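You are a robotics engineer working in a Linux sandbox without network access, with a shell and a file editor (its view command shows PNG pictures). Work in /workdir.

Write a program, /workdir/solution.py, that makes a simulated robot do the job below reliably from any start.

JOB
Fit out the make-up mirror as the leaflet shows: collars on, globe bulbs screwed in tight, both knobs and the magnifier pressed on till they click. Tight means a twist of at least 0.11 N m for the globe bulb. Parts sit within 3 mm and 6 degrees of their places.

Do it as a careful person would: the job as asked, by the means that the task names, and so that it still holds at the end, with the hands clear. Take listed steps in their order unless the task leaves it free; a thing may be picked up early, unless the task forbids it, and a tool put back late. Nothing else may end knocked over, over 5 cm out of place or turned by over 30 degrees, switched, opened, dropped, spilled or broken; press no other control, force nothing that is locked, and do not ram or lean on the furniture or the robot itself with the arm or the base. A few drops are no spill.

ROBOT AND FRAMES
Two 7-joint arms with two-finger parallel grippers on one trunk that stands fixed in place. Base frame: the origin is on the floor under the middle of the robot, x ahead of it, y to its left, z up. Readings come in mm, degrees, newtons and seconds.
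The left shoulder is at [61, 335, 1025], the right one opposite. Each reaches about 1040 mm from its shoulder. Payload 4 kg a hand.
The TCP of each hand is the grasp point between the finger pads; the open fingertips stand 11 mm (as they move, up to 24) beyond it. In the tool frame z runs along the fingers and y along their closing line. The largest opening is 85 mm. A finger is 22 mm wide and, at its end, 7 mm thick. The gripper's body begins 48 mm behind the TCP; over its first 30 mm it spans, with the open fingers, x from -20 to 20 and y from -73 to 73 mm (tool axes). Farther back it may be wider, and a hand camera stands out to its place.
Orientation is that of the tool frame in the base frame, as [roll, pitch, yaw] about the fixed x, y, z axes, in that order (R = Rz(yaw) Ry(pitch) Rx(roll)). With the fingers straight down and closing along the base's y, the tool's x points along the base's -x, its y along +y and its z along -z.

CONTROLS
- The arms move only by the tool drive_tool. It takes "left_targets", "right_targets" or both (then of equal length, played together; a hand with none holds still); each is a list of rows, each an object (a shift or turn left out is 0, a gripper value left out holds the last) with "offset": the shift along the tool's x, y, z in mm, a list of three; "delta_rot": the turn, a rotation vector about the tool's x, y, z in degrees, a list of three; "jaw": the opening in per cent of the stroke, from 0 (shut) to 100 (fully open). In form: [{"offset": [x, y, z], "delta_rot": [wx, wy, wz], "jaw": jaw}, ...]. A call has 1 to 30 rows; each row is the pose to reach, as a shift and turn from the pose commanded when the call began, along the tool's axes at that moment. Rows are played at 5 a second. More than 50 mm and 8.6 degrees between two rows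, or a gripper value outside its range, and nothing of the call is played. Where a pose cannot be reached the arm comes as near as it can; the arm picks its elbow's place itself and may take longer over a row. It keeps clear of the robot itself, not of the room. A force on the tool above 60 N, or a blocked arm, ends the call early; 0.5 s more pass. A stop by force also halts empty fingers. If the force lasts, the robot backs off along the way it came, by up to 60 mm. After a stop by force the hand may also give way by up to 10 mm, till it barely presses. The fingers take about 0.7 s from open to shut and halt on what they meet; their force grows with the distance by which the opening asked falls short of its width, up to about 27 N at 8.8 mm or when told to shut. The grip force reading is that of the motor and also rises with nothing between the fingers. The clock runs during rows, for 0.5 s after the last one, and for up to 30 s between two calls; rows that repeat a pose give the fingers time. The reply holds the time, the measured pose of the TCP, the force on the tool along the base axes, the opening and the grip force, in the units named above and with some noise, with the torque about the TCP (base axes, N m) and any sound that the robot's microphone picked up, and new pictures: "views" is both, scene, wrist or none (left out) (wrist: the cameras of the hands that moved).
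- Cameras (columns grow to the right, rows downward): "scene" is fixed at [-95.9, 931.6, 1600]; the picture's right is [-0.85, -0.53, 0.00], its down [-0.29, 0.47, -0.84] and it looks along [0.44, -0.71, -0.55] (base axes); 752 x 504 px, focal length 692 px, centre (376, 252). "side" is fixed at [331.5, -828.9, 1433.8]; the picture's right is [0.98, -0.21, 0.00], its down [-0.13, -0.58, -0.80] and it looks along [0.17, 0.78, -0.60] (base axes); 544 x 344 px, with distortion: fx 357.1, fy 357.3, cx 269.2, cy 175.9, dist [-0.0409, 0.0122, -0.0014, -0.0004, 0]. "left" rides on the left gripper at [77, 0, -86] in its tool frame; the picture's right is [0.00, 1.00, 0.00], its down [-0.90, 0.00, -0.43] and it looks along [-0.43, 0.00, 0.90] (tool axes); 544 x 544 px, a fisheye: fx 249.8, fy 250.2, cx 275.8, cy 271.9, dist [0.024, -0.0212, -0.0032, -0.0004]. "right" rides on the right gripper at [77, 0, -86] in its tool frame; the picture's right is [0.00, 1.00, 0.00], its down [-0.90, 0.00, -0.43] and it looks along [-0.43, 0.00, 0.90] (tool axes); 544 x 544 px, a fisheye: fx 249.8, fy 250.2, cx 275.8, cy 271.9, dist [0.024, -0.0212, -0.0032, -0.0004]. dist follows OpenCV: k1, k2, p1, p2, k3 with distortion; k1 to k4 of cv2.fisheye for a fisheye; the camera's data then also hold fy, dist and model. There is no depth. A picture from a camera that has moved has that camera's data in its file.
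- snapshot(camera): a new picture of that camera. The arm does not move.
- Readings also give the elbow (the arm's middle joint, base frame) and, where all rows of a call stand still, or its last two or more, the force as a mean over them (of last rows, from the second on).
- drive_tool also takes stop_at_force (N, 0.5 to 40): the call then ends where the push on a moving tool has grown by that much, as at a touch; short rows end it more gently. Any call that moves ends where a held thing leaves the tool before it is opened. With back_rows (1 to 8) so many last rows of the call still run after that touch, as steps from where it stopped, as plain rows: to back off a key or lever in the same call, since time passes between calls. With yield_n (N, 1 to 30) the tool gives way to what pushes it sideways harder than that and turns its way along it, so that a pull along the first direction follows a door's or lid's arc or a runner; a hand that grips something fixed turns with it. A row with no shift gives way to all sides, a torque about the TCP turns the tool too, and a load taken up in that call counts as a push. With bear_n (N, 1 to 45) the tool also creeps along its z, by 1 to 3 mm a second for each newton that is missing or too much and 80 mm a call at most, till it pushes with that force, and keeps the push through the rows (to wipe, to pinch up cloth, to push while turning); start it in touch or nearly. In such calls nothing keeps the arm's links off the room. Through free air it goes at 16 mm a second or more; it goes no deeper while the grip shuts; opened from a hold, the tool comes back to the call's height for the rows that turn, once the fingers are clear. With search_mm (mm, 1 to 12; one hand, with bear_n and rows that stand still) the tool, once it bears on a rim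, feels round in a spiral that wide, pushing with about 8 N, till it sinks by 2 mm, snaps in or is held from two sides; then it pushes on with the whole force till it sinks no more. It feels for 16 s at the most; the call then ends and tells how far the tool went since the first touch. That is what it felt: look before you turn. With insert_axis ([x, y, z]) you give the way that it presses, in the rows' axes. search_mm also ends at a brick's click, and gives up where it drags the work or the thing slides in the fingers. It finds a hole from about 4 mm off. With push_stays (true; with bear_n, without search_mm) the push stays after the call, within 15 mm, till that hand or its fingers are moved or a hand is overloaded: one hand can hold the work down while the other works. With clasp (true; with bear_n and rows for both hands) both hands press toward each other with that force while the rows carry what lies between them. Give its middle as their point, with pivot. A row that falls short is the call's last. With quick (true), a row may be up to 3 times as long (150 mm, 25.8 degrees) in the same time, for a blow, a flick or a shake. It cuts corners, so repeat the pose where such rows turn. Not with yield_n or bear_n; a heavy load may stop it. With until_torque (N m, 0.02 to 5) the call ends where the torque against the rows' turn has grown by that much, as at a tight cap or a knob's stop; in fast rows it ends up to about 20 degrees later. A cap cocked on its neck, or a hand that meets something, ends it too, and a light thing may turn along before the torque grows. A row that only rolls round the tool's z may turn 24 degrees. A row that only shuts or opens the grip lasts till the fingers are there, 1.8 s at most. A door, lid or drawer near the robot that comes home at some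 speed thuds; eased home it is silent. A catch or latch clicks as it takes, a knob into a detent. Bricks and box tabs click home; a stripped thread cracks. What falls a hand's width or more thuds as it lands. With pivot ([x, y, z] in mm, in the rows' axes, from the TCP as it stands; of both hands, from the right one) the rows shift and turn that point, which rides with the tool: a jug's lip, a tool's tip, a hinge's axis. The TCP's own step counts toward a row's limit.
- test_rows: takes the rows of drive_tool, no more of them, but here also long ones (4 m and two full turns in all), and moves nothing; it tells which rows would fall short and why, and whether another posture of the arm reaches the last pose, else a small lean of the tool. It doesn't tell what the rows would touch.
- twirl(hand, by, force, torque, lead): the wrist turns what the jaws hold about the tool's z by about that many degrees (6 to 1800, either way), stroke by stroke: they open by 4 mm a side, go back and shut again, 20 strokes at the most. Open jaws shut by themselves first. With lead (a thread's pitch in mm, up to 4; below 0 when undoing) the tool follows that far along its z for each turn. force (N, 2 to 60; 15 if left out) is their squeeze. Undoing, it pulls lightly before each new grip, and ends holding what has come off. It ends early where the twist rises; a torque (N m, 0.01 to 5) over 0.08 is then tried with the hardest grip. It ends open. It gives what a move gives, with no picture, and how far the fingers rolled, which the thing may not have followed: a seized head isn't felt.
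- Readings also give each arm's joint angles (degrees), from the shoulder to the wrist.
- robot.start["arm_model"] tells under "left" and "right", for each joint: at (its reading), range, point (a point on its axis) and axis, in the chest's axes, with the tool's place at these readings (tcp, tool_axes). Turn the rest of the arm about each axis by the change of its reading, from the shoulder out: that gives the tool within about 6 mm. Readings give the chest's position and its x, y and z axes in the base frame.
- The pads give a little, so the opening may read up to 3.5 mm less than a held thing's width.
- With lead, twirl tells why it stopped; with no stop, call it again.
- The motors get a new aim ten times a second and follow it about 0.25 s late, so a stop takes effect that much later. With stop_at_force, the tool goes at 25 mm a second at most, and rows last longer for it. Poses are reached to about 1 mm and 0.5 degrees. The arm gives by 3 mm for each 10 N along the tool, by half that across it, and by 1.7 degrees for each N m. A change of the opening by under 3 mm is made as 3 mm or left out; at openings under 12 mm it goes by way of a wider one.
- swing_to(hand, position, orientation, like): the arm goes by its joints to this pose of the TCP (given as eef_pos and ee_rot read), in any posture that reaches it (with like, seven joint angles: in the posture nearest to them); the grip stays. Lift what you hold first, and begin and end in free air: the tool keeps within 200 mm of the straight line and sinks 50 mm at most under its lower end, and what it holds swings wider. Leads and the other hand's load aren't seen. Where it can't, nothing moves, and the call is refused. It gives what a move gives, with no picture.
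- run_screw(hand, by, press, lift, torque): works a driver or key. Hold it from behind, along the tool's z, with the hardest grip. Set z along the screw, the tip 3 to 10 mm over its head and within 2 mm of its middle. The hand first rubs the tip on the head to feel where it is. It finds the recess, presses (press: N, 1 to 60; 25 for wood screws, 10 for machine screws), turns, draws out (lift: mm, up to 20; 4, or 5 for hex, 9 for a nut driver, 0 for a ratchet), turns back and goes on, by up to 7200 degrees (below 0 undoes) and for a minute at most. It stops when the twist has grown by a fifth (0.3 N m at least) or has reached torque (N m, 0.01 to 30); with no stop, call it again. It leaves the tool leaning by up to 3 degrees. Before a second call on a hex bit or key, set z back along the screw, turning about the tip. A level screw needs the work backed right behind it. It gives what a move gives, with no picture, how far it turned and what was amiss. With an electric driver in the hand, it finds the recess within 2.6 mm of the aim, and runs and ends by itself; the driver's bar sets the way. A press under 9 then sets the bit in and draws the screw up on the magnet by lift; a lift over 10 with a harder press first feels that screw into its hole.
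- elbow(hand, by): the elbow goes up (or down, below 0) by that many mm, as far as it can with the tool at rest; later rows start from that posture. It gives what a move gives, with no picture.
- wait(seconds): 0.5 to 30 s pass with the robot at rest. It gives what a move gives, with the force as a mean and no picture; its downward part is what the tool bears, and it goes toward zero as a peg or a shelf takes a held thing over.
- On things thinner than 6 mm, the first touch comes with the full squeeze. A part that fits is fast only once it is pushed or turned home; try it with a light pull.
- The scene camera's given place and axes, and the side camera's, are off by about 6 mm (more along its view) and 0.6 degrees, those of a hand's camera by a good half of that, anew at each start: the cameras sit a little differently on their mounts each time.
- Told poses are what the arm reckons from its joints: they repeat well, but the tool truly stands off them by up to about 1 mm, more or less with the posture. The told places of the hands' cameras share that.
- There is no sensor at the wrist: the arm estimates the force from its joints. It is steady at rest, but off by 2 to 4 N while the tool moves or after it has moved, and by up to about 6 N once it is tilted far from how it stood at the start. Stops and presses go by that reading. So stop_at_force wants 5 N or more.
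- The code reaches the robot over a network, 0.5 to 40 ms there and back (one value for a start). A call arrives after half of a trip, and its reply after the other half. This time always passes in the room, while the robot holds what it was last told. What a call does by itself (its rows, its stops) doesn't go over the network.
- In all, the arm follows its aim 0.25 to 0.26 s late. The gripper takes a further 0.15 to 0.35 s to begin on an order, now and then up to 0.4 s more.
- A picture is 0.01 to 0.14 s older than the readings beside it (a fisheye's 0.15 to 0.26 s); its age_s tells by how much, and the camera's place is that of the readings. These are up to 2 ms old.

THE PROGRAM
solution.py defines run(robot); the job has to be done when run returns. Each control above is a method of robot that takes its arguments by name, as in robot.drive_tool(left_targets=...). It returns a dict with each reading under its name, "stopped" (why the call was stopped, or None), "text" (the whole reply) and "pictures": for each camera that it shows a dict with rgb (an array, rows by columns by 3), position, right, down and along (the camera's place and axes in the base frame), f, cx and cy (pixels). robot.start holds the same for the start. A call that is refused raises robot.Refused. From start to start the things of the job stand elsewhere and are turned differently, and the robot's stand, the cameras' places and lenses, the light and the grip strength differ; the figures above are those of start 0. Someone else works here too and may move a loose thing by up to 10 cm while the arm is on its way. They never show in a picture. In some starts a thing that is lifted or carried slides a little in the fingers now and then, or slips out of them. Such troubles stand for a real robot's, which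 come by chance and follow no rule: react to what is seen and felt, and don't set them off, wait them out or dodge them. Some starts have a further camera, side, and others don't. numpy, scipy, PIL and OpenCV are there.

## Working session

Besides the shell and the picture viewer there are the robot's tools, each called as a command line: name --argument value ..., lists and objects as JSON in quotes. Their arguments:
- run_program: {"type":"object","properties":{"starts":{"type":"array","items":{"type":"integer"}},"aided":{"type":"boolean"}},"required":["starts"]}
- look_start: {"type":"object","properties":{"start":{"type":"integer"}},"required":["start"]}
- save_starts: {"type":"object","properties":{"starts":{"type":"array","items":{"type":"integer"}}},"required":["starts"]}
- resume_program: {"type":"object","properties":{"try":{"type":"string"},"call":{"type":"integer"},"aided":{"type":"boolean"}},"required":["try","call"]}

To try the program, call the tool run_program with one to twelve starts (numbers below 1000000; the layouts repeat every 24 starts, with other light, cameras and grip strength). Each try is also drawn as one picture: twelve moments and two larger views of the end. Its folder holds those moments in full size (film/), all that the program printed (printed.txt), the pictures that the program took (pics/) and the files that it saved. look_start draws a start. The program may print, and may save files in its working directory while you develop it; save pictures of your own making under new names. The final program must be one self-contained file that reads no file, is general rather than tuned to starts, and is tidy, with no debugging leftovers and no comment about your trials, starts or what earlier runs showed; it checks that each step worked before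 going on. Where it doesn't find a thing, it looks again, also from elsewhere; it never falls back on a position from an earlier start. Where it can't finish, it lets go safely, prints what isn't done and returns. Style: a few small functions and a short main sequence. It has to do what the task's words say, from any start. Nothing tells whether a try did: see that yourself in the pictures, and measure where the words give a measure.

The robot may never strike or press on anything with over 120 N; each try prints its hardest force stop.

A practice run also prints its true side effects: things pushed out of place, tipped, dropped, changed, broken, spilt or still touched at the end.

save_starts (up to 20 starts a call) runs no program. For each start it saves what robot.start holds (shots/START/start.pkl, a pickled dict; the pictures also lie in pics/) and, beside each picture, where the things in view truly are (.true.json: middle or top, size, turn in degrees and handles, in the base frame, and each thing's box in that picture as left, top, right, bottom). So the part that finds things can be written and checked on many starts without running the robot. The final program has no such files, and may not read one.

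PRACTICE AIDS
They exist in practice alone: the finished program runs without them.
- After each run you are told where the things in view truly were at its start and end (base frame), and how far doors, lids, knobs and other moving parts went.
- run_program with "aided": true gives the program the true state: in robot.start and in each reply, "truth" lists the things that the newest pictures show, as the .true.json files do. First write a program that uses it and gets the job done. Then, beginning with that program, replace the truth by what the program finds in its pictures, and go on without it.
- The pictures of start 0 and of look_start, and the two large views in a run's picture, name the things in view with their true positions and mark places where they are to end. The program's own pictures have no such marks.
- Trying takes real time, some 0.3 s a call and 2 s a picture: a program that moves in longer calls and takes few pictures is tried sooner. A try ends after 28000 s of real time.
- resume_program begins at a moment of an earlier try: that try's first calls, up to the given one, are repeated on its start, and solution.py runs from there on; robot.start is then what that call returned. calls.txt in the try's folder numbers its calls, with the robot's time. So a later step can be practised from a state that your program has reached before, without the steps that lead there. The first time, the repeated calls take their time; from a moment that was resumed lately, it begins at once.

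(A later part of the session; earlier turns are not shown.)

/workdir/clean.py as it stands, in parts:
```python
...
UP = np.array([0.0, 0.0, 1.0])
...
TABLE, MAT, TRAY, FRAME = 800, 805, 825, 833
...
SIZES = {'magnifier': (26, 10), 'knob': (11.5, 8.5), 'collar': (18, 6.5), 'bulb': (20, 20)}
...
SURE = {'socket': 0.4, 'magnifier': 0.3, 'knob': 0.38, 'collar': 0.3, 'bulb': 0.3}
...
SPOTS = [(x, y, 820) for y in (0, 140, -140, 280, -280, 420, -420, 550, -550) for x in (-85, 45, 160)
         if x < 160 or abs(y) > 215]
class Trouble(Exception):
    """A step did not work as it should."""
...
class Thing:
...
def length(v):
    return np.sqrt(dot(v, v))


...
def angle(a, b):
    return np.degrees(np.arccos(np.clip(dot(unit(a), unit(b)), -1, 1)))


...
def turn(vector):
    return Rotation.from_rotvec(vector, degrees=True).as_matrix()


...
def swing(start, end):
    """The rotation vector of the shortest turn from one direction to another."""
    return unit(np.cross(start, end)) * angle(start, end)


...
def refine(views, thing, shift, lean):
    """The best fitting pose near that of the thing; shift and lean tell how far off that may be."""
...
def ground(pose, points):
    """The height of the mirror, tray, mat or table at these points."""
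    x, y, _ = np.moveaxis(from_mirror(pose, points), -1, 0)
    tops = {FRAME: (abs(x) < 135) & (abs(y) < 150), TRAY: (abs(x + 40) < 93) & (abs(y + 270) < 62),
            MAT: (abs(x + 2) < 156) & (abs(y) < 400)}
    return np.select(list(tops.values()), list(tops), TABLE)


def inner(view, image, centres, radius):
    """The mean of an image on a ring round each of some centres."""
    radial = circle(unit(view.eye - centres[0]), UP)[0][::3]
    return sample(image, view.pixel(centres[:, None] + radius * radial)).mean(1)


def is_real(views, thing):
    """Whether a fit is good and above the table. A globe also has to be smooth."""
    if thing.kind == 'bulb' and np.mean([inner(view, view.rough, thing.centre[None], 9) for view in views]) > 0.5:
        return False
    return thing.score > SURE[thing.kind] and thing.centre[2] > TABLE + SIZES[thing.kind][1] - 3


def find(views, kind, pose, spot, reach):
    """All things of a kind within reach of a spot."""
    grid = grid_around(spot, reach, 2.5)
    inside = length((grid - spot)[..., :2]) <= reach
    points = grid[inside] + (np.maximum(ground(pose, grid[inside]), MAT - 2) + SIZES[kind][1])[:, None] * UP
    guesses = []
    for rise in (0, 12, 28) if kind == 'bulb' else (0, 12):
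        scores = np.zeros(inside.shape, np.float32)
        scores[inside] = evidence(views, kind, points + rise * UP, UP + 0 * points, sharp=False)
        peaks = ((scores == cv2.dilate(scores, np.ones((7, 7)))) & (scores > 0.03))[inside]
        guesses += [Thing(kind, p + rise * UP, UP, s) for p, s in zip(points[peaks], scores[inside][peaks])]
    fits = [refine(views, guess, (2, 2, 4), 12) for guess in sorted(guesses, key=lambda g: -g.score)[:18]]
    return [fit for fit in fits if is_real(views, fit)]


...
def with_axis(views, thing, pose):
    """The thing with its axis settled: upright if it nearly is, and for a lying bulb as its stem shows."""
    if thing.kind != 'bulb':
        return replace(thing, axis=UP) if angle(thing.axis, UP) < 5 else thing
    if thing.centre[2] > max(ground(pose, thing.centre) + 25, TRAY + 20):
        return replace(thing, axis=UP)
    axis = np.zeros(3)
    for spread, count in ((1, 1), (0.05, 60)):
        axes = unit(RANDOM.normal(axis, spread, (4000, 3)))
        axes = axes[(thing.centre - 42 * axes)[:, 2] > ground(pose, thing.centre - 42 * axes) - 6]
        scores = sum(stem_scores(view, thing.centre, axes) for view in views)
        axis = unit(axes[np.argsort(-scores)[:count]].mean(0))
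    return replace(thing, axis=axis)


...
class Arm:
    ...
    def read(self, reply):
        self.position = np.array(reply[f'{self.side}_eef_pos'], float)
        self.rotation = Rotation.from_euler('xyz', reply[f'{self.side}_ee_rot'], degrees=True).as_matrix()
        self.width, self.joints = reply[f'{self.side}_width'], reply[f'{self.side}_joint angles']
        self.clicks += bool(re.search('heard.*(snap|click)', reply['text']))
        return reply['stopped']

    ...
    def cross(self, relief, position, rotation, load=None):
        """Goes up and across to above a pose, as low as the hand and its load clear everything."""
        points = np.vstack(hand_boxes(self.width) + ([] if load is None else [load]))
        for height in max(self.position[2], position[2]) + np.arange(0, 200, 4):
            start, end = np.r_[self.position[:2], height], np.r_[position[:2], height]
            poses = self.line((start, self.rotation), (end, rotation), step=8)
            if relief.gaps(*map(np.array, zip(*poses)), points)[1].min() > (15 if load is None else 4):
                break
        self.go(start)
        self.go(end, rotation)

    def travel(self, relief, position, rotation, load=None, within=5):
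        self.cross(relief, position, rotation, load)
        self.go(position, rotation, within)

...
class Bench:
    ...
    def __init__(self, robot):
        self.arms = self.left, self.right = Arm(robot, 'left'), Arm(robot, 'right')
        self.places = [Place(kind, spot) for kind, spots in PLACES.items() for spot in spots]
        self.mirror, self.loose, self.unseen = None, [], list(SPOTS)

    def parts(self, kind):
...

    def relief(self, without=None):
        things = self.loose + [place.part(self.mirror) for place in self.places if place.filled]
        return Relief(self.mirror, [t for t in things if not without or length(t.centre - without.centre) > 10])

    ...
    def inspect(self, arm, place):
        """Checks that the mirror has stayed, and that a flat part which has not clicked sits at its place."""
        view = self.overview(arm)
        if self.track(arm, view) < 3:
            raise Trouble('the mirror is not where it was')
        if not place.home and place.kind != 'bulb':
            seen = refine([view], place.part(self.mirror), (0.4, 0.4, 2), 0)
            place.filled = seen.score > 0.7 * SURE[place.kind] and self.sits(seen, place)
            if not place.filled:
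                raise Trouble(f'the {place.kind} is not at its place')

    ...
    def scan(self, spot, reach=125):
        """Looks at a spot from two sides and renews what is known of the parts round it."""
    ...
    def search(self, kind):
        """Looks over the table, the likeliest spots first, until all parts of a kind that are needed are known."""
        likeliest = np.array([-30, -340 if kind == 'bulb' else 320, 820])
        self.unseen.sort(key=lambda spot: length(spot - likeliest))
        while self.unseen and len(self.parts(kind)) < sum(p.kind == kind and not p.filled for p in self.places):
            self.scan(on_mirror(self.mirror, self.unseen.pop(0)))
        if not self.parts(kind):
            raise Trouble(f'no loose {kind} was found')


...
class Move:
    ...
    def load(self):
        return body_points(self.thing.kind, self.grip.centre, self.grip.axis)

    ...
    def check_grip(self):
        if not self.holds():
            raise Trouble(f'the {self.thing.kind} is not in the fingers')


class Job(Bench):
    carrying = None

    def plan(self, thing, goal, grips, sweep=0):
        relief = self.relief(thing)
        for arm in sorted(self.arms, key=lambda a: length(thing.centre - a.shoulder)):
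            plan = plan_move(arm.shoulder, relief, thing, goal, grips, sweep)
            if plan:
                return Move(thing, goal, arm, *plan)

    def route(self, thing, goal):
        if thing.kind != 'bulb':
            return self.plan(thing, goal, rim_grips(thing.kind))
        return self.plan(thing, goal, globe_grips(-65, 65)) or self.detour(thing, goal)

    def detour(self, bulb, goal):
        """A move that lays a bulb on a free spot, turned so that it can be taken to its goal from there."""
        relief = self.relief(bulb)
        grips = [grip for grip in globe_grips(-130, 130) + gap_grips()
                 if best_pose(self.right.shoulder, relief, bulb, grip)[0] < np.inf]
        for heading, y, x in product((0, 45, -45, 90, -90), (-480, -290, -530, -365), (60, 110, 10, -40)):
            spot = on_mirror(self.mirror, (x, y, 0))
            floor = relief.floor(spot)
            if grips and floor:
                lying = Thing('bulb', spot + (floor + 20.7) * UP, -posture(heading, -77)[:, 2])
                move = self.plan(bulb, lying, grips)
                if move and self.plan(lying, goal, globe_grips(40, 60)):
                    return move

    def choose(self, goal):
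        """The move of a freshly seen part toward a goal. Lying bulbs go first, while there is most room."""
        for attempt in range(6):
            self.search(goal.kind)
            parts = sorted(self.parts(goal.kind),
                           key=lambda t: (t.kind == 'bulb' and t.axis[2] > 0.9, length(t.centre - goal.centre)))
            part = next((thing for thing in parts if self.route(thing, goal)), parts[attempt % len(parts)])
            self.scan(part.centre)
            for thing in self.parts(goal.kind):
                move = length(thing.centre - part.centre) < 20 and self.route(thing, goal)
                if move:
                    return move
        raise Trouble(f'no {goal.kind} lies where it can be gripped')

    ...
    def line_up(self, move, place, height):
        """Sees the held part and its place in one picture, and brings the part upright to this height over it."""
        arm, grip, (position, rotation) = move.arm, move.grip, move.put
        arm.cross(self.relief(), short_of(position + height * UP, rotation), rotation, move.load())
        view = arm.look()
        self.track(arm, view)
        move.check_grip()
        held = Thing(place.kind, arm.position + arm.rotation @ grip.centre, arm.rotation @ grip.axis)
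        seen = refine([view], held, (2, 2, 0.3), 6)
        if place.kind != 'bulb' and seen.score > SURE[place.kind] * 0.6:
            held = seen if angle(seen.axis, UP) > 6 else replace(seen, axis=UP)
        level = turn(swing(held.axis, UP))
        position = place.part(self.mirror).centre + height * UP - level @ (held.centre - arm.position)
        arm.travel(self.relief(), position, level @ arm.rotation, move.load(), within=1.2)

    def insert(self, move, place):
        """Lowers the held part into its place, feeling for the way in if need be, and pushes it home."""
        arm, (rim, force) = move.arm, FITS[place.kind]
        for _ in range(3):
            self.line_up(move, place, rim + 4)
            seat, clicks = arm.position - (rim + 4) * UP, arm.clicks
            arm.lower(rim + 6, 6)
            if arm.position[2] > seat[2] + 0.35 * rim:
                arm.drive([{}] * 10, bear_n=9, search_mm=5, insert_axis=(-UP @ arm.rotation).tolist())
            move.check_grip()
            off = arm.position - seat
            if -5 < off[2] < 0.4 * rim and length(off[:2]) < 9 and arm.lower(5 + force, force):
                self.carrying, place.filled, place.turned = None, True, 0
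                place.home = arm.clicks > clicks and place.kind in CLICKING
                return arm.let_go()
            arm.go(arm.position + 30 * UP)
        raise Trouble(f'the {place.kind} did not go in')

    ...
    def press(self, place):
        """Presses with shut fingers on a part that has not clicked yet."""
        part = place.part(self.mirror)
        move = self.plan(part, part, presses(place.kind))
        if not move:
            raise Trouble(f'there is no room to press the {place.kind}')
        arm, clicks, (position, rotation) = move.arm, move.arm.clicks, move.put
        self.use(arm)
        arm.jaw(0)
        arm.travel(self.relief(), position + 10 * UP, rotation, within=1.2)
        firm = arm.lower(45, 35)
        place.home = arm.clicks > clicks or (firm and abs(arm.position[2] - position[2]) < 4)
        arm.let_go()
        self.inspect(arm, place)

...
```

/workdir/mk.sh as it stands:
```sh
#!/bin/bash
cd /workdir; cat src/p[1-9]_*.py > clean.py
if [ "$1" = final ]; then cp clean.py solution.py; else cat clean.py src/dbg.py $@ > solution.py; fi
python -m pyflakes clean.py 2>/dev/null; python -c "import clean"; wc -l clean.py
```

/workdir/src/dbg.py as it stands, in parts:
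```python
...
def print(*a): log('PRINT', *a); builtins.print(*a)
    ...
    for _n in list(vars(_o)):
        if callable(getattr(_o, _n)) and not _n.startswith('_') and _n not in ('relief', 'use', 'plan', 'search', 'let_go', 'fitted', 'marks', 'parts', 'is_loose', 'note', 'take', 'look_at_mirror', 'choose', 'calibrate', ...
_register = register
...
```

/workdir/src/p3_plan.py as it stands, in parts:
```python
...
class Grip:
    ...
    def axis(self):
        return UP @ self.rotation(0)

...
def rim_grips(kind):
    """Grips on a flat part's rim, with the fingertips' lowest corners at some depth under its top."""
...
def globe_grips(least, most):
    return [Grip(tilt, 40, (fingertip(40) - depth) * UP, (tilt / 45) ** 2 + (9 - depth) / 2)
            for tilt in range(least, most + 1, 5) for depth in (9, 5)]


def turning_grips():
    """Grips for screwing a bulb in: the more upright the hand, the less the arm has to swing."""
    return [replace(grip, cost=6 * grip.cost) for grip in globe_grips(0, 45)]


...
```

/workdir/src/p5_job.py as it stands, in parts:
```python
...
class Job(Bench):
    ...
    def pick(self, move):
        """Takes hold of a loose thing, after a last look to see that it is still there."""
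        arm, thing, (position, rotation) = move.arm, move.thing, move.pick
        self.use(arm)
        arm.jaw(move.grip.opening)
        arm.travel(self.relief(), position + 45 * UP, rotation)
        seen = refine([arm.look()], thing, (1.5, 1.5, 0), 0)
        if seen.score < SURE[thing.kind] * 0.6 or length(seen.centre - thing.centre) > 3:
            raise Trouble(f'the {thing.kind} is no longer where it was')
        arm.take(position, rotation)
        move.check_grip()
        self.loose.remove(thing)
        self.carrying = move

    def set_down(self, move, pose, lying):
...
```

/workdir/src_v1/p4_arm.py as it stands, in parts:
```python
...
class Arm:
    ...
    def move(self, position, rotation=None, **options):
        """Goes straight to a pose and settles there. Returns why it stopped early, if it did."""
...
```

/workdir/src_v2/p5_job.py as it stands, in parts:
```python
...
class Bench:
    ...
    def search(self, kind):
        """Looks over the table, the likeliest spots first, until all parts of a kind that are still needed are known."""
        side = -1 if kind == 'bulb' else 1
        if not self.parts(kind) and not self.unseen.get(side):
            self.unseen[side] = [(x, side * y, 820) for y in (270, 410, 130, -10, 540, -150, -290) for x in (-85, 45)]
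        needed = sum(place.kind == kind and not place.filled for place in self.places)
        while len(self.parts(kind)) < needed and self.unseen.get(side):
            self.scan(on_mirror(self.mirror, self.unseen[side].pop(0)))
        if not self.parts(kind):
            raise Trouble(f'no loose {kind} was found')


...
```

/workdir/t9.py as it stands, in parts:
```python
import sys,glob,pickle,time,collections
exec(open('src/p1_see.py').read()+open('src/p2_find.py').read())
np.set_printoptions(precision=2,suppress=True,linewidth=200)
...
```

```bash
cd /workdir; cp -r src src_v3; python - <<'E'
import re
def sub(f,a,b):
    s=open(f).read(); assert s.count(a)==1,(f,a,s.count(a)); open(f,'w').write(s.replace(a,b))
f='src/p2_find.py'
sub(f,'''def is_real(views, thing):
    """Whether a fit is good and above the table. A globe also has to be smooth."""
    if thing.kind == 'bulb' and np.mean([inner(view, view.rough, thing.centre[None], 9) for view in views]) > 0.5:
        return False
    return thing.score > SURE[thing.kind] and thing.centre[2] > TABLE + SIZES[thing.kind][1] - 3
''','''def is_real(views, thing, pose):
    """Whether a fit is good and not sunk into the table or the mirror. A globe also has to be smooth."""
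    if thing.kind == 'bulb' and np.mean([inner(view, view.rough, thing.centre[None], 9) for view in views]) > 0.5:
        return False
    floor = FRAME if ground(pose, thing.centre) == FRAME else TABLE
    return thing.score > SURE[thing.kind] and thing.centre[2] > floor + SIZES[thing.kind][1] - 3.5
''')
sub(f,'if is_real(views, fit)]','if is_real(views, fit, pose)]')
f='src/p3_plan.py'
sub(f,'''def turning_grips():''','''def plain_grips(kind):
    """Grips by which a part can go straight to its place."""
    return globe_grips(-65, 65) if kind == 'bulb' else rim_grips(kind)


def turning_grips():''')
f='src/p4_arm.py'
sub(f,'(15 if load is None else 4)','(15 if load is None else 8)')
f='src/p5_job.py'
sub(f,'''        self.mirror, self.loose, self.unseen = None, [], list(SPOTS)
''','''        self.mirror, self.loose, self.unseen, self.tried = None, [], list(SPOTS), []
''')
sub(f,'''    def relief(self, without=None):''','''    def doubt(self, thing):
        """Grows by one for every two tries that were made in vain on a thing at this spot."""
        return sum(length(thing.centre - centre) < 8 for centre in self.tried) // 2

    def relief(self, without=None):''')
sub(f,'''        while self.unseen and len(self.parts(kind)) < sum(p.kind == kind and not p.filled for p in self.places):
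''','''        needed = sum(place.kind == kind and not place.filled for place in self.places)
        while self.unseen and sum(not self.doubt(thing) for thing in self.parts(kind)) < needed:
''')
sub(f,'''        if not place.home and place.kind != 'bulb':''','''        if place.filled and not place.home and place.kind != 'bulb':''')
sub(f,'''        if thing.kind != 'bulb':
            return self.plan(thing, goal, rim_grips(thing.kind))
        return self.plan(thing, goal, globe_grips(-65, 65)) or self.detour(thing, goal)
''','''        move = self.plan(thing, goal, plain_grips(thing.kind))
        return self.detour(thing, goal) if thing.kind == 'bulb' and not move else move
''')
sub(f,'(60, 110, 10, -40)','(-40, 10, 60, 110)')
sub(f,'''        for attempt in range(6):
            self.search(goal.kind)
            parts = sorted(self.parts(goal.kind),
                           key=lambda t: (t.kind == 'bulb' and t.axis[2] > 0.9, length(t.centre - goal.centre)))
            part = next((thing for thing in parts if self.route(thing, goal)), parts[attempt % len(parts)])
            self.scan(part.centre)
''','''        def rank(thing):
            return (self.doubt(thing), thing.kind == 'bulb' and thing.axis[2] > 0.9,
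                    not self.plan(thing, goal, plain_grips(thing.kind)), length(thing.centre - goal.centre))

        for _ in range(8):
            self.search(goal.kind)
            part = min(self.parts(goal.kind), key=rank)
            self.tried.append(part.centre)
            self.scan(part.centre)
''')
sub(f,'''        """Sees the held part and its place in one picture, and brings the part upright to this height over it."""
''','''        """Brings the held part to a height over its place, after a look at both. Returns the hand's position there."""
''')
sub(f,'''        held = Thing(place.kind, arm.position + arm.rotation @ grip.centre, arm.rotation @ grip.axis)
        seen = refine([view], held, (2, 2, 0.3), 6)
        if place.kind != 'bulb' and seen.score > SURE[place.kind] * 0.6:
            held = seen if angle(seen.axis, UP) > 6 else replace(seen, axis=UP)
        level = turn(swing(held.axis, UP))
        position = place.part(self.mirror).centre + height * UP - level @ (held.centre - arm.position)
        arm.travel(self.relief(), position, level @ arm.rotation, move.load(), within=1.2)
''','''        position = place.part(self.mirror).centre + height * UP - rotation @ grip.centre
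        if place.kind != 'bulb':
            position -= move.slip(view)
        arm.travel(self.relief(), position, rotation, move.load(), within=1.2)
        return position
''')
sub(f,'''            raise Trouble(f'the {self.thing.kind} is not in the fingers')
''','''            raise Trouble(f'the {self.thing.kind} is not in the fingers')

    def slip(self, view):
        """How far a flat part is seen to have slid down in the fingers."""
        held = Thing(self.thing.kind, self.arm.position + self.arm.rotation @ self.grip.centre, UP)
        seen = refine([view], held, 2, 6)
        shift = seen.centre - held.centre
        return shift if seen.score > 0.8 * SURE[held.kind] and shift[2] < 0 and length(shift) > 2.5 else np.zeros(3)
''')
sub(f,'''            self.line_up(move, place, rim + 4)
            seat, clicks = arm.position - (rim + 4) * UP, arm.clicks
''','''            seat, clicks = self.line_up(move, place, rim + 4) - (rim + 4) * UP, arm.clicks
''')
sub(f,'if -5 < off[2] < 0.4 * rim and','if -5 < off[2] < max(4, 0.4 * rim) and')
sub(f,'''        place.home = arm.clicks > clicks or (firm and abs(arm.position[2] - position[2]) < 4)
''','''        height = arm.position[2] - position[2]
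        place.home = arm.clicks > clicks or (firm and abs(height) < 4)
        place.filled = place.home or height > -4
''')
E
sed -i "s/'overview', 'detour')/'overview', 'detour', 'doubt')/" src/dbg.py; sed -i "s/'refine line_up' in l and sys.argv\[2\] in l/'> put_on' in l and sys.argv[2] in l/" z2.py
cat > z2.py <<'E'
import re,sys,glob,numpy as np
# insertion summary per put_on
for f in sorted(glob.glob(f'runs/{sys.argv[1]}_*/out.txt')):
    L=open(f).read().split('\n'); print(f.split('/')[1],end=' ')
    kind=None; state=0; prev=None; out=[]
    for l in L:
        if '> put_on' in l: kind=l.split()[3][:4]; state=0; z0=None
        if '> pick' in l: state=1
        if state>=1 and 'register' in l and state<3: state=2; z0=None; out.append('|'+kind[0])
        if '> inspect' in l or '> set_down' in l or '> recover' in l: state=0
        if 'refine slip' in l:
            mv=np.array([float(x) for x in re.search(r'moved \[(.*?)\]',l)[1].split()])
            if mv[2]<0 and np.linalg.norm(mv)>2.5: out.append(f'SLIP{mv}')
        if '    . drive' in l:
            p=np.array(eval(re.search(r't [\d.]+ (\[.*?\])',l)[1]))
            if state==2 and ('stop_at' in l or 'bear_n' in l):
                if z0 is None: z0=prev
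                d=p-z0; out.append(('S' if 'bear_n' in l else '')+f"{-d[2]:.0f}"+(f"~{np.hypot(*d[:2]):.0f}" if 'bear_n' in l else '')+('*' if 'heard' in l else ''))
            prev=p
    print(' '.join(out))
E
./mk.sh; grep -n "refine(\[view\], held" clean.py
```

```text
986 clean.py
766:        seen = refine([view], held, 2, 6)
```

```bash
cd /workdir; python - <<'E'
def sub(f,a,b):
    s=open(f).read(); assert s.count(a)==1,(f,a,s.count(a)); open(f,'w').write(s.replace(a,b))
f='src/p5_job.py'
sub(f,'''        self.loose.remove(thing)
''','''        self.loose.remove(thing)
        self.tried = [centre for centre in self.tried if length(centre - thing.centre) > 20]
''')
sub(f,'length(thing.centre - centre) < 8 for','length(thing.centre - centre) < 20 for')
E
./mk.sh
```

```text
987 clean.py
```

run_program --starts '[28,30,35,36,37,39,40,41,42,43,46,47]' --aided true

```text
start 28: the program ran to its end; ended at 1712 s after 1057 calls; force stops 0; side effects: none; picture: runs/018_start28/film.png
truly, at the start (base frame, mm): make-up mirror middle [725.0, 20.0, 827.0], turned -90.0 degrees; brass collar middle [615.0, 235.0, 811.0], turned -90.0 degrees; brass collar middle [615.0, 300.0, 811.0], turned -90.0 degrees; brass collar middle [680.0, 235.0, 811.0], turned -90.0 degrees; brass collar middle [680.0, 300.0, 811.0], turned -90.0 degrees; brass collar middle [735.0, 259.0, 811.0], turned 86.0 degrees; brass collar middle [754.0, 419.0, 811.0], turned 45.0 degrees; globe bulb middle [623.0, -219.0, 841.0], turned -90.0 degrees; globe bulb middle [685.0, -219.0, 841.0], turned -90.0 degrees; globe bulb middle [747.0, -219.0, 841.0], turned -90.0 degrees; globe bulb middle [623.0, -281.0, 841.0], turned -90.0 degrees; globe bulb middle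 [690.0, -347.0, 821.0], turned 134.0 degrees; globe bulb middle [619.0, -360.0, 821.0], turned 156.0 degrees; dimmer knob middle [561.0, 288.0, 811.0], turned -98.0 degrees; dimmer knob middle [758.0, 350.0, 814.0], turned 39.0 degrees; spot magnifier middle [664.0, 419.0, 814.0], turned -74.0 degrees
truly, at the end (base frame, mm): make-up mirror middle [724.0, 21.0, 827.0], turned -90.0 degrees; brass collar middle [669.0, 139.0, 839.0], turned -100.0 degrees; brass collar middle [744.0, -98.0, 839.0], turned -121.0 degrees; brass collar middle [744.0, 139.0, 839.0], turned -99.0 degrees; brass collar middle [819.0, -97.0, 839.0], turned -120.0 degrees; brass collar middle [819.0, 138.0, 839.0], turned 86.0 degrees; brass collar middle [669.0, -96.0, 839.0], turned -3.0 degrees; globe bulb middle [744.0, -97.0, 867.0], turned 64.0 degrees; globe bulb middle [670.0, 139.0, 867.0], turned 123.0 degrees; globe bulb middle [819.0, -97.0, 867.0], turned 104.0 degrees; globe bulb middle [669.0, -97.0, 867.0], turned 104.0 degrees; globe bulb middle [820.0, 139.0, 867.0], turned 19.0 degrees; globe bulb middle [745.0, 139.0, 867.0], turned 20.0 degrees; dimmer knob middle [624.0, -41.0, 842.0], turned -169.0 degrees; dimmer knob middle [625.0, 83.0, 842.0], turned 18.0 degrees; spot magnifier middle [626.0, 21.0, 843.0], turned -114.0 degrees

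start 30: the program ran to its end; ended at 3087 s after 2419 calls; force stops 0; side effects: none; picture: runs/018_start30/film.png
truly, at the start (base frame, mm): make-up mirror middle [625.0, -30.0, 827.0], turned -90.0 degrees; brass collar middle [515.0, 185.0, 811.0], turned -90.0 degrees; brass collar middle [515.0, 250.0, 811.0], turned -90.0 degrees; brass collar middle [580.0, 185.0, 811.0], turned -90.0 degrees; brass collar middle [580.0, 250.0, 811.0], turned -90.0 degrees; brass collar middle [663.0, 156.0, 811.0], turned 23.0 degrees; brass collar middle [663.0, 247.0, 811.0], turned 67.0 degrees; globe bulb middle [523.0, -269.0, 841.0], turned -90.0 degrees; globe bulb middle [585.0, -269.0, 841.0], turned -90.0 degrees; globe bulb middle [647.0, -269.0, 841.0], turned -90.0 degrees; globe bulb middle [523.0, -331.0, 841.0], turned -90.0 degrees; globe bulb middle [519.0, -406.0, 822.0], turned 135.0 degrees; globe bulb middle [653.0, -472.0, 817.0], turned -74.0 degrees; dimmer knob middle [491.0, 323.0, 814.0], turned -49.0 degrees; dimmer knob middle [642.0, 327.0, 814.0], turned 139.0 degrees; spot magnifier middle [582.0, 320.0, 815.0], turned -90.0 degrees
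truly, at the end (base frame, mm): make-up mirror middle [628.0, -31.0, 827.0], turned -90.0 degrees; brass collar middle [573.0, 86.0, 839.0], turned -100.0 degrees; brass collar middle [573.0, -149.0, 839.0], turned -120.0 degrees; brass collar middle [647.0, 86.0, 839.0], turned -92.0 degrees; brass collar middle [647.0, -150.0, 839.0], turned -118.0 degrees; brass collar middle [722.0, 86.0, 839.0], turned 65.0 degrees; brass collar middle [722.0, -149.0, 839.0], turned 37.0 degrees; globe bulb middle [648.0, -149.0, 867.0], turned 112.0 degrees; globe bulb middle [573.0, 87.0, 867.0], turned 122.0 degrees; globe bulb middle [723.0, -150.0, 867.0], turned 103.0 degrees; globe bulb middle [573.0, -149.0, 867.0], turned 114.0 degrees; globe bulb middle [723.0, 86.0, 867.0], turned 24.0 degrees; globe bulb middle [648.0, 87.0, 867.0], turned -161.0 degrees; dimmer knob middle [528.0, -93.0, 842.0], turned -135.0 degrees; dimmer knob middle [528.0, 31.0, 842.0], turned 52.0 degrees; spot magnifier middle [530.0, -31.0, 843.0], turned -130.0 degrees

start 35: the program ran to its end; ended at 1724 s after 1066 calls; force stops 0; side effects: none; picture: runs/018_start35/film.png
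truly, at the start (base frame, mm): make-up mirror middle [675.0, -80.0, 827.0], turned -90.0 degrees; brass collar middle [565.0, 135.0, 811.0], turned -90.0 degrees; brass collar middle [565.0, 200.0, 811.0], turned -90.0 degrees; brass collar middle [630.0, 135.0, 811.0], turned -90.0 degrees; brass collar middle [639.0, 235.0, 811.0], turned 57.0 degrees; brass collar middle [693.0, 109.0, 811.0], turned -23.0 degrees; brass collar middle [715.0, 190.0, 811.0], turned 158.0 degrees; globe bulb middle [573.0, -319.0, 841.0], turned -90.0 degrees; globe bulb middle [635.0, -319.0, 841.0], turned -90.0 degrees; globe bulb middle [697.0, -319.0, 841.0], turned -90.0 degrees; globe bulb middle [652.0, -476.0, 819.0], turned -88.0 degrees; globe bulb middle [635.0, -381.0, 841.0], turned -90.0 degrees; globe bulb middle [562.0, -420.0, 837.0], turned -131.0 degrees; dimmer knob middle [551.0, 282.0, 814.0], turned -176.0 degrees; dimmer knob middle [715.0, 309.0, 814.0], turned 101.0 degrees; spot magnifier middle [627.0, 305.0, 815.0], turned 170.0 degrees
truly, at the end (base frame, mm): make-up mirror middle [675.0, -80.0, 827.0], turned -90.0 degrees; brass collar middle [620.0, 38.0, 839.0], turned -105.0 degrees; brass collar middle [694.0, -198.0, 839.0], turned -112.0 degrees; brass collar middle [695.0, 38.0, 839.0], turned -101.0 degrees; brass collar middle [619.0, -197.0, 839.0], turned 27.0 degrees; brass collar middle [770.0, 38.0, 839.0], turned 18.0 degrees; brass collar middle [769.0, -199.0, 839.0], turned 128.0 degrees; globe bulb middle [694.0, -198.0, 867.0], turned 103.0 degrees; globe bulb middle [620.0, 38.0, 867.0], turned 93.0 degrees; globe bulb middle [695.0, 38.0, 867.0], turned 122.0 degrees; globe bulb middle [770.0, 37.0, 867.0], turned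 38.0 degrees; globe bulb middle [769.0, -199.0, 867.0], turned 105.0 degrees; globe bulb middle [619.0, -198.0, 867.0], turned 70.0 degrees; dimmer knob middle [574.0, -142.0, 842.0], turned 114.0 degrees; dimmer knob middle [575.0, -18.0, 842.0], turned 45.0 degrees; spot magnifier middle [577.0, -80.0, 843.0], turned 130.0 degrees

start 36: the program ran to its end; ended at 1779 s after 1123 calls; force stops 0; side effects: none; picture: runs/018_start36/film.png
truly, at the start (base frame, mm): make-up mirror middle [625.0, -80.0, 827.0], turned -90.0 degrees; brass collar middle [515.0, 135.0, 811.0], turned -90.0 degrees; brass collar middle [515.0, 200.0, 811.0], turned -90.0 degrees; brass collar middle [580.0, 107.0, 811.0], turned 69.0 degrees; brass collar middle [580.0, 200.0, 811.0], turned -90.0 degrees; brass collar middle [648.0, 114.0, 811.0], turned 95.0 degrees; brass collar middle [676.0, 184.0, 811.0], turned -156.0 degrees; globe bulb middle [523.0, -319.0, 841.0], turned -90.0 degrees; globe bulb middle [585.0, -319.0, 841.0], turned -90.0 degrees; globe bulb middle [647.0, -319.0, 841.0], turned -90.0 degrees; globe bulb middle [661.0, -478.0, 819.0], turned -77.0 degrees; globe bulb middle [508.0, -431.0, 827.0], turned -29.0 degrees; globe bulb middle [478.0, -523.0, 817.0], turned 127.0 degrees; dimmer knob middle [487.0, 295.0, 814.0], turned -47.0 degrees; dimmer knob middle [655.0, 270.0, 814.0], turned -90.0 degrees; spot magnifier middle [582.0, 270.0, 815.0], turned -90.0 degrees
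truly, at the end (base frame, mm): make-up mirror middle [624.0, -78.0, 827.0], turned -90.0 degrees; brass collar middle [569.0, 40.0, 839.0], turned -105.0 degrees; brass collar middle [571.0, -196.0, 839.0], turned -120.0 degrees; brass collar middle [644.0, 41.0, 839.0], turned 90.0 degrees; brass collar middle [645.0, -195.0, 839.0], turned -117.0 degrees; brass collar middle [719.0, 41.0, 839.0], turned 95.0 degrees; brass collar middle [720.0, -195.0, 839.0], turned -172.0 degrees; globe bulb middle [570.0, -196.0, 867.0], turned 116.0 degrees; globe bulb middle [645.0, -196.0, 867.0], turned 103.0 degrees; globe bulb middle [720.0, -195.0, 867.0], turned 103.0 degrees; globe bulb middle [719.0, 41.0, 867.0], turned 63.0 degrees; globe bulb middle [644.0, 40.0, 867.0], turned 15.0 degrees; globe bulb middle [569.0, 40.0, 867.0], turned 48.0 degrees; dimmer knob middle [524.0, -16.0, 842.0], turned -126.0 degrees; dimmer knob middle [525.0, -140.0, 842.0], turned -168.0 degrees; spot magnifier middle [526.0, -78.0, 843.0], turned -121.0 degrees

start 37: the program ran to its end; ended at 1946 s after 1238 calls; force stops 0; side effects: none; picture: runs/018_start37/film.png
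truly, at the start (base frame, mm): make-up mirror middle [725.0, 20.0, 827.0], turned -90.0 degrees; brass collar middle [615.0, 235.0, 811.0], turned -90.0 degrees; brass collar middle [615.0, 300.0, 811.0], turned -90.0 degrees; brass collar middle [680.0, 235.0, 811.0], turned -90.0 degrees; brass collar middle [680.0, 300.0, 811.0], turned -90.0 degrees; brass collar middle [745.0, 235.0, 811.0], turned -90.0 degrees; brass collar middle [745.0, 300.0, 811.0], turned -90.0 degrees; globe bulb middle [623.0, -219.0, 841.0], turned -90.0 degrees; globe bulb middle [685.0, -219.0, 841.0], turned -90.0 degrees; globe bulb middle [747.0, -219.0, 841.0], turned -90.0 degrees; globe bulb middle [623.0, -281.0, 841.0], turned -90.0 degrees; globe bulb middle [635.0, -431.0, 817.0], turned -67.0 degrees; globe bulb middle [740.0, -338.0, 826.0], turned -122.0 degrees; dimmer knob middle [564.0, 286.0, 812.0], turned -132.0 degrees; dimmer knob middle [787.0, 351.0, 814.0], turned 104.0 degrees; spot magnifier middle [663.0, 411.0, 815.0], turned -118.0 degrees
truly, at the end (base frame, mm): make-up mirror middle [728.0, 18.0, 827.0], turned -90.0 degrees; brass collar middle [673.0, 135.0, 839.0], turned -93.0 degrees; brass collar middle [673.0, -100.0, 839.0], turned -127.0 degrees; brass collar middle [747.0, 136.0, 839.0], turned -100.0 degrees; brass collar middle [748.0, -100.0, 839.0], turned -120.0 degrees; brass collar middle [823.0, 135.0, 839.0], turned -90.0 degrees; brass collar middle [823.0, -100.0, 839.0], turned -120.0 degrees; globe bulb middle [748.0, -100.0, 867.0], turned 65.0 degrees; globe bulb middle [673.0, 136.0, 867.0], turned 119.0 degrees; globe bulb middle [823.0, -100.0, 867.0], turned 102.0 degrees; globe bulb middle [673.0, -100.0, 867.0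], turned 102.0 degrees; globe bulb middle [823.0, 136.0, 867.0], turned -165.0 degrees; globe bulb middle [748.0, 136.0, 867.0], turned -125.0 degrees; dimmer knob middle [628.0, -44.0, 842.0], turned 147.0 degrees; dimmer knob middle [628.0, 80.0, 842.0], turned 16.0 degrees; spot magnifier middle [630.0, 18.0, 843.0], turned -159.0 degrees

start 39: the program ran to its end; ended at 1878 s after 1186 calls; force stops 0; side effects: none; picture: runs/018_start39/film.png
truly, at the start (base frame, mm): make-up mirror middle [675.0, -80.0, 827.0], turned -90.0 degrees; brass collar middle [563.0, 124.0, 811.0], turned 90.0 degrees; brass collar middle [565.0, 200.0, 811.0], turned -90.0 degrees; brass collar middle [630.0, 135.0, 811.0], turned -90.0 degrees; brass collar middle [630.0, 200.0, 811.0], turned -90.0 degrees; brass collar middle [695.0, 135.0, 811.0], turned -90.0 degrees; brass collar middle [711.0, 214.0, 811.0], turned 177.0 degrees; globe bulb middle [573.0, -319.0, 841.0], turned -90.0 degrees; globe bulb middle [635.0, -319.0, 841.0], turned -90.0 degrees; globe bulb middle [697.0, -319.0, 841.0], turned -90.0 degrees; globe bulb middle [625.0, -448.0, 822.0], turned 12.0 degrees; globe bulb middle [688.0, -520.0, 817.0], turned -119.0 degrees; globe bulb middle [550.0, -468.0, 819.0], turned -99.0 degrees; dimmer knob middle [544.0, 278.0, 814.0], turned 47.0 degrees; dimmer knob middle [688.0, 310.0, 814.0], turned 102.0 degrees; spot magnifier middle [632.0, 270.0, 815.0], turned -90.0 degrees
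truly, at the end (base frame, mm): make-up mirror middle [678.0, -81.0, 827.0], turned -90.0 degrees; brass collar middle [623.0, 38.0, 839.0], turned 80.0 degrees; brass collar middle [622.0, -199.0, 839.0], turned -111.0 degrees; brass collar middle [698.0, 37.0, 839.0], turned -101.0 degrees; brass collar middle [697.0, -199.0, 839.0], turned -119.0 degrees; brass collar middle [774.0, 36.0, 839.0], turned -94.0 degrees; brass collar middle [772.0, -199.0, 839.0], turned 148.0 degrees; globe bulb middle [622.0, -199.0, 867.0], turned 104.0 degrees; globe bulb middle [697.0, -199.0, 867.0], turned 104.0 degrees; globe bulb middle [772.0, -199.0, 867.0], turned 103.0 degrees; globe bulb middle [773.0, 37.0, 867.0], turned 23.0 degrees; globe bulb middle [623.0, 37.0, 867.0], turned -34.0 degrees; globe bulb middle [698.0, 37.0, 867.0], turned 83.0 degrees; dimmer knob middle [578.0, -143.0, 842.0], turned -33.0 degrees; dimmer knob middle [578.0, -19.0, 842.0], turned 15.0 degrees; spot magnifier middle [580.0, -81.0, 843.0], turned -139.0 degrees

start 40: the program ran to its end; ended at 1672 s after 1045 calls; force stops 0; side effects: none; picture: runs/018_start40/film.png
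truly, at the start (base frame, mm): make-up mirror middle [625.0, 20.0, 827.0], turned -90.0 degrees; brass collar middle [515.0, 235.0, 811.0], turned -90.0 degrees; brass collar middle [515.0, 300.0, 811.0], turned -90.0 degrees; brass collar middle [580.0, 235.0, 811.0], turned -90.0 degrees; brass collar middle [580.0, 300.0, 811.0], turned -90.0 degrees; brass collar middle [645.0, 208.0, 811.0], turned -112.0 degrees; brass collar middle [658.0, 422.0, 810.0], turned -151.0 degrees; globe bulb middle [523.0, -219.0, 841.0], turned -90.0 degrees; globe bulb middle [585.0, -219.0, 841.0], turned -90.0 degrees; globe bulb middle [647.0, -219.0, 841.0], turned -90.0 degrees; globe bulb middle [523.0, -281.0, 841.0], turned -90.0 degrees; globe bulb middle [522.0, -337.0, 821.0], turned 161.0 degrees; globe bulb middle [598.0, -356.0, 821.0], turned -159.0 degrees; dimmer knob middle [514.0, 422.0, 812.0], turned 156.0 degrees; dimmer knob middle [655.0, 338.0, 814.0], turned -156.0 degrees; spot magnifier middle [581.0, 394.0, 815.0], turned -168.0 degrees
truly, at the end (base frame, mm): make-up mirror middle [625.0, 19.0, 827.0], turned -90.0 degrees; brass collar middle [570.0, 137.0, 839.0], turned -99.0 degrees; brass collar middle [645.0, -99.0, 839.0], turned -130.0 degrees; brass collar middle [645.0, 137.0, 839.0], turned -100.0 degrees; brass collar middle [720.0, -99.0, 839.0], turned -120.0 degrees; brass collar middle [720.0, 137.0, 839.0], turned -72.0 degrees; brass collar middle [570.0, -99.0, 839.0], turned 155.0 degrees; globe bulb middle [645.0, -99.0, 867.0], turned 114.0 degrees; globe bulb middle [570.0, 137.0, 867.0], turned 123.0 degrees; globe bulb middle [720.0, -99.0, 867.0], turned 103.0 degrees; globe bulb middle [570.0, -99.0, 867.0],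 turned 103.0 degrees; globe bulb middle [645.0, 137.0, 867.0], turned 23.0 degrees; globe bulb middle [720.0, 137.0, 867.0], turned 23.0 degrees; dimmer knob middle [525.0, 81.0, 842.0], turned 57.0 degrees; dimmer knob middle [525.0, -43.0, 842.0], turned 114.0 degrees; spot magnifier middle [527.0, 19.0, 843.0], turned 152.0 degrees

start 41: the program ran to its end; ended at 1829 s after 1143 calls; force stops 0; side effects: none; picture: runs/018_start41/film.png
truly, at the start (base frame, mm): make-up mirror middle [625.0, 20.0, 827.0], turned -90.0 degrees; brass collar middle [515.0, 235.0, 811.0], turned -90.0 degrees; brass collar middle [515.0, 300.0, 811.0], turned -90.0 degrees; brass collar middle [580.0, 235.0, 811.0], turned -90.0 degrees; brass collar middle [580.0, 300.0, 811.0], turned -90.0 degrees; brass collar middle [681.0, 238.0, 811.0], turned -174.0 degrees; brass collar middle [645.0, 300.0, 811.0], turned -90.0 degrees; globe bulb middle [523.0, -219.0, 841.0], turned -90.0 degrees; globe bulb middle [585.0, -219.0, 841.0], turned -90.0 degrees; globe bulb middle [647.0, -219.0, 841.0], turned -90.0 degrees; globe bulb middle [575.0, -467.0, 817.0], turned 113.0 degrees; globe bulb middle [548.0, -423.0, 817.0], turned 159.0 degrees; globe bulb middle [647.0, -281.0, 841.0], turned -90.0 degrees; dimmer knob middle [510.0, 370.0, 814.0], turned -90.0 degrees; dimmer knob middle [690.0, 349.0, 814.0], turned 44.0 degrees; spot magnifier middle [582.0, 370.0, 815.0], turned -90.0 degrees
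truly, at the end (base frame, mm): make-up mirror middle [625.0, 18.0, 827.0], turned -90.0 degrees; brass collar middle [570.0, 135.0, 839.0], turned -100.0 degrees; brass collar middle [570.0, -101.0, 839.0], turned -130.0 degrees; brass collar middle [645.0, 135.0, 839.0], turned -99.0 degrees; brass collar middle [645.0, -100.0, 839.0], turned -130.0 degrees; brass collar middle [721.0, 136.0, 839.0], turned 176.0 degrees; brass collar middle [720.0, -100.0, 839.0], turned -120.0 degrees; globe bulb middle [645.0, -100.0, 867.0], turned 104.0 degrees; globe bulb middle [570.0, 136.0, 867.0], turned 124.0 degrees; globe bulb middle [720.0, -100.0, 867.0], turned 74.0 degrees; globe bulb middle [645.0, 136.0, 867.0], turned -68.0 degrees; globe bulb middle [720.0, 136.0, 867.0], turned 153.0 degrees; globe bulb middle [570.0, -100.0, 867.0], turned 104.0 degrees; dimmer knob middle [525.0, -44.0, 842.0], turned -170.0 degrees; dimmer knob middle [525.0, 80.0, 842.0], turned -4.0 degrees; spot magnifier middle [527.0, 18.0, 843.0], turned -120.0 degrees

start 42: the program ran to its end; ended at 1828 s after 1140 calls; force stops 0; side effects: none; picture: runs/018_start42/film.png
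truly, at the start (base frame, mm): make-up mirror middle [675.0, -30.0, 827.0], turned -90.0 degrees; brass collar middle [567.0, 309.0, 811.0], turned -152.0 degrees; brass collar middle [565.0, 250.0, 811.0], turned -90.0 degrees; brass collar middle [630.0, 185.0, 811.0], turned -90.0 degrees; brass collar middle [630.0, 250.0, 811.0], turned -90.0 degrees; brass collar middle [695.0, 185.0, 811.0], turned -90.0 degrees; brass collar middle [724.0, 247.0, 811.0], turned 171.0 degrees; globe bulb middle [573.0, -269.0, 841.0], turned -90.0 degrees; globe bulb middle [635.0, -269.0, 841.0], turned -90.0 degrees; globe bulb middle [697.0, -269.0, 841.0], turned -90.0 degrees; globe bulb middle [724.0, -424.0, 819.0], turned -97.0 degrees; globe bulb middle [571.0, -439.0, 827.0], turned -80.0 degrees; globe bulb middle [622.0, -385.0, 821.0], turned -136.0 degrees; dimmer knob middle [511.0, 330.0, 811.0], turned -163.0 degrees; dimmer knob middle [706.0, 298.0, 814.0], turned -163.0 degrees; spot magnifier middle [652.0, 345.0, 815.0], turned 91.0 degrees
truly, at the end (base frame, mm): make-up mirror middle [675.0, -31.0, 827.0], turned -90.0 degrees; brass collar middle [620.0, -150.0, 839.0], turned -179.0 degrees; brass collar middle [695.0, -149.0, 839.0], turned -120.0 degrees; brass collar middle [695.0, 86.0, 839.0], turned -100.0 degrees; brass collar middle [620.0, 87.0, 839.0], turned -100.0 degrees; brass collar middle [771.0, 86.0, 839.0], turned -98.0 degrees; brass collar middle [769.0, -150.0, 839.0], turned 150.0 degrees; globe bulb middle [620.0, -149.0, 867.0], turned 102.0 degrees; globe bulb middle [695.0, -149.0, 867.0], turned 104.0 degrees; globe bulb middle [770.0, -150.0, 867.0], turned 93.0 degrees; globe bulb middle [696.0, 87.0, 867.0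], turned 24.0 degrees; globe bulb middle [621.0, 87.0, 867.0], turned 14.0 degrees; globe bulb middle [771.0, 86.0, 867.0], turned 64.0 degrees; dimmer knob middle [576.0, 31.0, 842.0], turned 146.0 degrees; dimmer knob middle [575.0, -93.0, 842.0], turned 107.0 degrees; spot magnifier middle [577.0, -31.0, 843.0], turned 51.0 degrees

start 43: the program ran to its end; ended at 1744 s after 1081 calls; force stops 0; side effects: none; picture: runs/018_start43/film.png
truly, at the start (base frame, mm): make-up mirror middle [725.0, -80.0, 827.0], turned -90.0 degrees; brass collar middle [615.0, 135.0, 811.0], turned -90.0 degrees; brass collar middle [615.0, 200.0, 811.0], turned -90.0 degrees; brass collar middle [671.0, 120.0, 811.0], turned -53.0 degrees; brass collar middle [680.0, 200.0, 811.0], turned -90.0 degrees; brass collar middle [745.0, 135.0, 811.0], turned -90.0 degrees; brass collar middle [745.0, 200.0, 811.0], turned -90.0 degrees; globe bulb middle [623.0, -319.0, 841.0], turned -90.0 degrees; globe bulb middle [685.0, -319.0, 841.0], turned -90.0 degrees; globe bulb middle [747.0, -319.0, 841.0], turned -90.0 degrees; globe bulb middle [652.0, -455.0, 821.0], turned -163.0 degrees; globe bulb middle [775.0, -459.0, 821.0], turned -30.0 degrees; globe bulb middle [747.0, -381.0, 841.0], turned -90.0 degrees; dimmer knob middle [592.0, 320.0, 812.0], turned -146.0 degrees; dimmer knob middle [715.0, 313.0, 814.0], turned -134.0 degrees; spot magnifier middle [658.0, 270.0, 815.0], turned 93.0 degrees
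truly, at the end (base frame, mm): make-up mirror middle [726.0, -80.0, 827.0], turned -90.0 degrees; brass collar middle [672.0, 38.0, 839.0], turned -101.0 degrees; brass collar middle [670.0, -198.0, 839.0], turned -119.0 degrees; brass collar middle [747.0, 37.0, 839.0], turned -53.0 degrees; brass collar middle [745.0, -198.0, 839.0], turned -120.0 degrees; brass collar middle [822.0, 37.0, 839.0], turned -91.0 degrees; brass collar middle [821.0, -199.0, 839.0], turned -119.0 degrees; globe bulb middle [746.0, -198.0, 867.0], turned 104.0 degrees; globe bulb middle [672.0, 38.0, 867.0], turned 121.0 degrees; globe bulb middle [821.0, -199.0, 867.0], turned 103.0 degrees; globe bulb middle [822.0, 37.0, 867.0], turned 48.0 degrees; globe bulb middle [747.0, 38.0, 867.0], turned 91.0 degrees; globe bulb middle [671.0, -198.0, 867.0], turned 104.0 degrees; dimmer knob middle [626.0, -142.0, 842.0], turned 135.0 degrees; dimmer knob middle [627.0, -18.0, 842.0], turned 165.0 degrees; spot magnifier middle [628.0, -80.0, 843.0], turned 63.0 degrees

start 46: the program ran to its end; ended at 4881 s after 4090 calls; force stops 0; side effects: none; picture: runs/018_start46/film.png
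truly, at the start (base frame, mm): make-up mirror middle [675.0, 70.0, 827.0], turned -90.0 degrees; brass collar middle [565.0, 285.0, 811.0], turned -90.0 degrees; brass collar middle [565.0, 350.0, 811.0], turned -90.0 degrees; brass collar middle [663.0, 296.0, 811.0], turned -81.0 degrees; brass collar middle [615.0, 359.0, 811.0], turned 93.0 degrees; brass collar middle [724.0, 259.0, 811.0], turned 22.0 degrees; brass collar middle [695.0, 350.0, 811.0], turned -90.0 degrees; globe bulb middle [573.0, -169.0, 841.0], turned -90.0 degrees; globe bulb middle [635.0, -169.0, 841.0], turned -90.0 degrees; globe bulb middle [697.0, -169.0, 841.0], turned -90.0 degrees; globe bulb middle [629.0, -279.0, 821.0], turned -32.0 degrees; globe bulb middle [716.0, -302.0, 822.0], turned -138.0 degrees; globe bulb middle [527.0, -326.0, 818.0], turned -178.0 degrees; dimmer knob middle [521.0, 439.0, 814.0], turned -124.0 degrees; dimmer knob middle [705.0, 420.0, 814.0], turned -90.0 degrees; spot magnifier middle [597.0, 425.0, 815.0], turned 110.0 degrees
truly, at the end (base frame, mm): make-up mirror middle [678.0, 70.0, 827.0], turned -90.0 degrees; brass collar middle [623.0, 188.0, 839.0], turned -90.0 degrees; brass collar middle [623.0, -48.0, 839.0], turned -120.0 degrees; brass collar middle [698.0, 188.0, 839.0], turned -91.0 degrees; brass collar middle [698.0, -47.0, 839.0], turned 63.0 degrees; brass collar middle [772.0, 188.0, 839.0], turned 62.0 degrees; brass collar middle [773.0, -47.0, 839.0], turned -120.0 degrees; globe bulb middle [698.0, -48.0, 867.0], turned 97.0 degrees; globe bulb middle [773.0, -48.0, 867.0], turned 100.0 degrees; globe bulb middle [824.0, -127.0, 821.0], turned -82.0 degrees; globe bulb middle [623.0, 188.0, 867.0], turned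 65.0 degrees; globe bulb middle [773.0, 188.0, 867.0], turned 44.0 degrees; globe bulb middle [698.0, 188.0, 867.0], turned 85.0 degrees; dimmer knob middle [578.0, 132.0, 842.0], turned -125.0 degrees; dimmer knob middle [578.0, 8.0, 842.0], turned -140.0 degrees; spot magnifier middle [580.0, 70.0, 843.0], turned 69.0 degrees
Stopped: the bulb is not in the fingers. Not done: bulb

start 47: the program ran to its end; ended at 1782 s after 1109 calls; force stops 0; side effects: none; picture: runs/018_start47/film.png
truly, at the start (base frame, mm): make-up mirror middle [675.0, -130.0, 827.0], turned -90.0 degrees; brass collar middle [565.0, 85.0, 811.0], turned -90.0 degrees; brass collar middle [565.0, 150.0, 811.0], turned -90.0 degrees; brass collar middle [630.0, 85.0, 811.0], turned -90.0 degrees; brass collar middle [720.0, 204.0, 811.0], turned 176.0 degrees; brass collar middle [715.0, 75.0, 811.0], turned 79.0 degrees; brass collar middle [695.0, 150.0, 811.0], turned -90.0 degrees; globe bulb middle [573.0, -369.0, 841.0], turned -90.0 degrees; globe bulb middle [635.0, -369.0, 841.0], turned -90.0 degrees; globe bulb middle [697.0, -369.0, 841.0], turned -90.0 degrees; globe bulb middle [716.0, -494.0, 822.0], turned 153.0 degrees; globe bulb middle [635.0, -488.0, 822.0], turned 160.0 degrees; globe bulb middle [558.0, -494.0, 821.0], turned 159.0 degrees; dimmer knob middle [574.0, 253.0, 814.0], turned -136.0 degrees; dimmer knob middle [706.0, 269.0, 813.0], turned -34.0 degrees; spot magnifier middle [639.0, 250.0, 815.0], turned 84.0 degrees
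truly, at the end (base frame, mm): make-up mirror middle [674.0, -129.0, 827.0], turned -90.0 degrees; brass collar middle [620.0, -12.0, 839.0], turned -90.0 degrees; brass collar middle [694.0, -247.0, 839.0], turned -111.0 degrees; brass collar middle [694.0, -11.0, 839.0], turned -101.0 degrees; brass collar middle [620.0, -247.0, 839.0], turned 136.0 degrees; brass collar middle [770.0, -11.0, 839.0], turned 70.0 degrees; brass collar middle [769.0, -247.0, 839.0], turned -111.0 degrees; globe bulb middle [620.0, -248.0, 867.0], turned 102.0 degrees; globe bulb middle [695.0, -247.0, 867.0], turned 104.0 degrees; globe bulb middle [770.0, -247.0, 867.0], turned 102.0 degrees; globe bulb middle [769.0, -11.0, 867.0], turned 19.0 degrees; globe bulb middle [619.0, -12.0, 867.0], turned 130.0 degrees; globe bulb middle [694.0, -11.0, 867.0], turned 51.0 degrees; dimmer knob middle [575.0, -192.0, 842.0], turned -171.0 degrees; dimmer knob middle [574.0, -68.0, 842.0], turned -77.0 degrees; spot magnifier middle [576.0, -130.0, 843.0], turned 54.0 degrees
```

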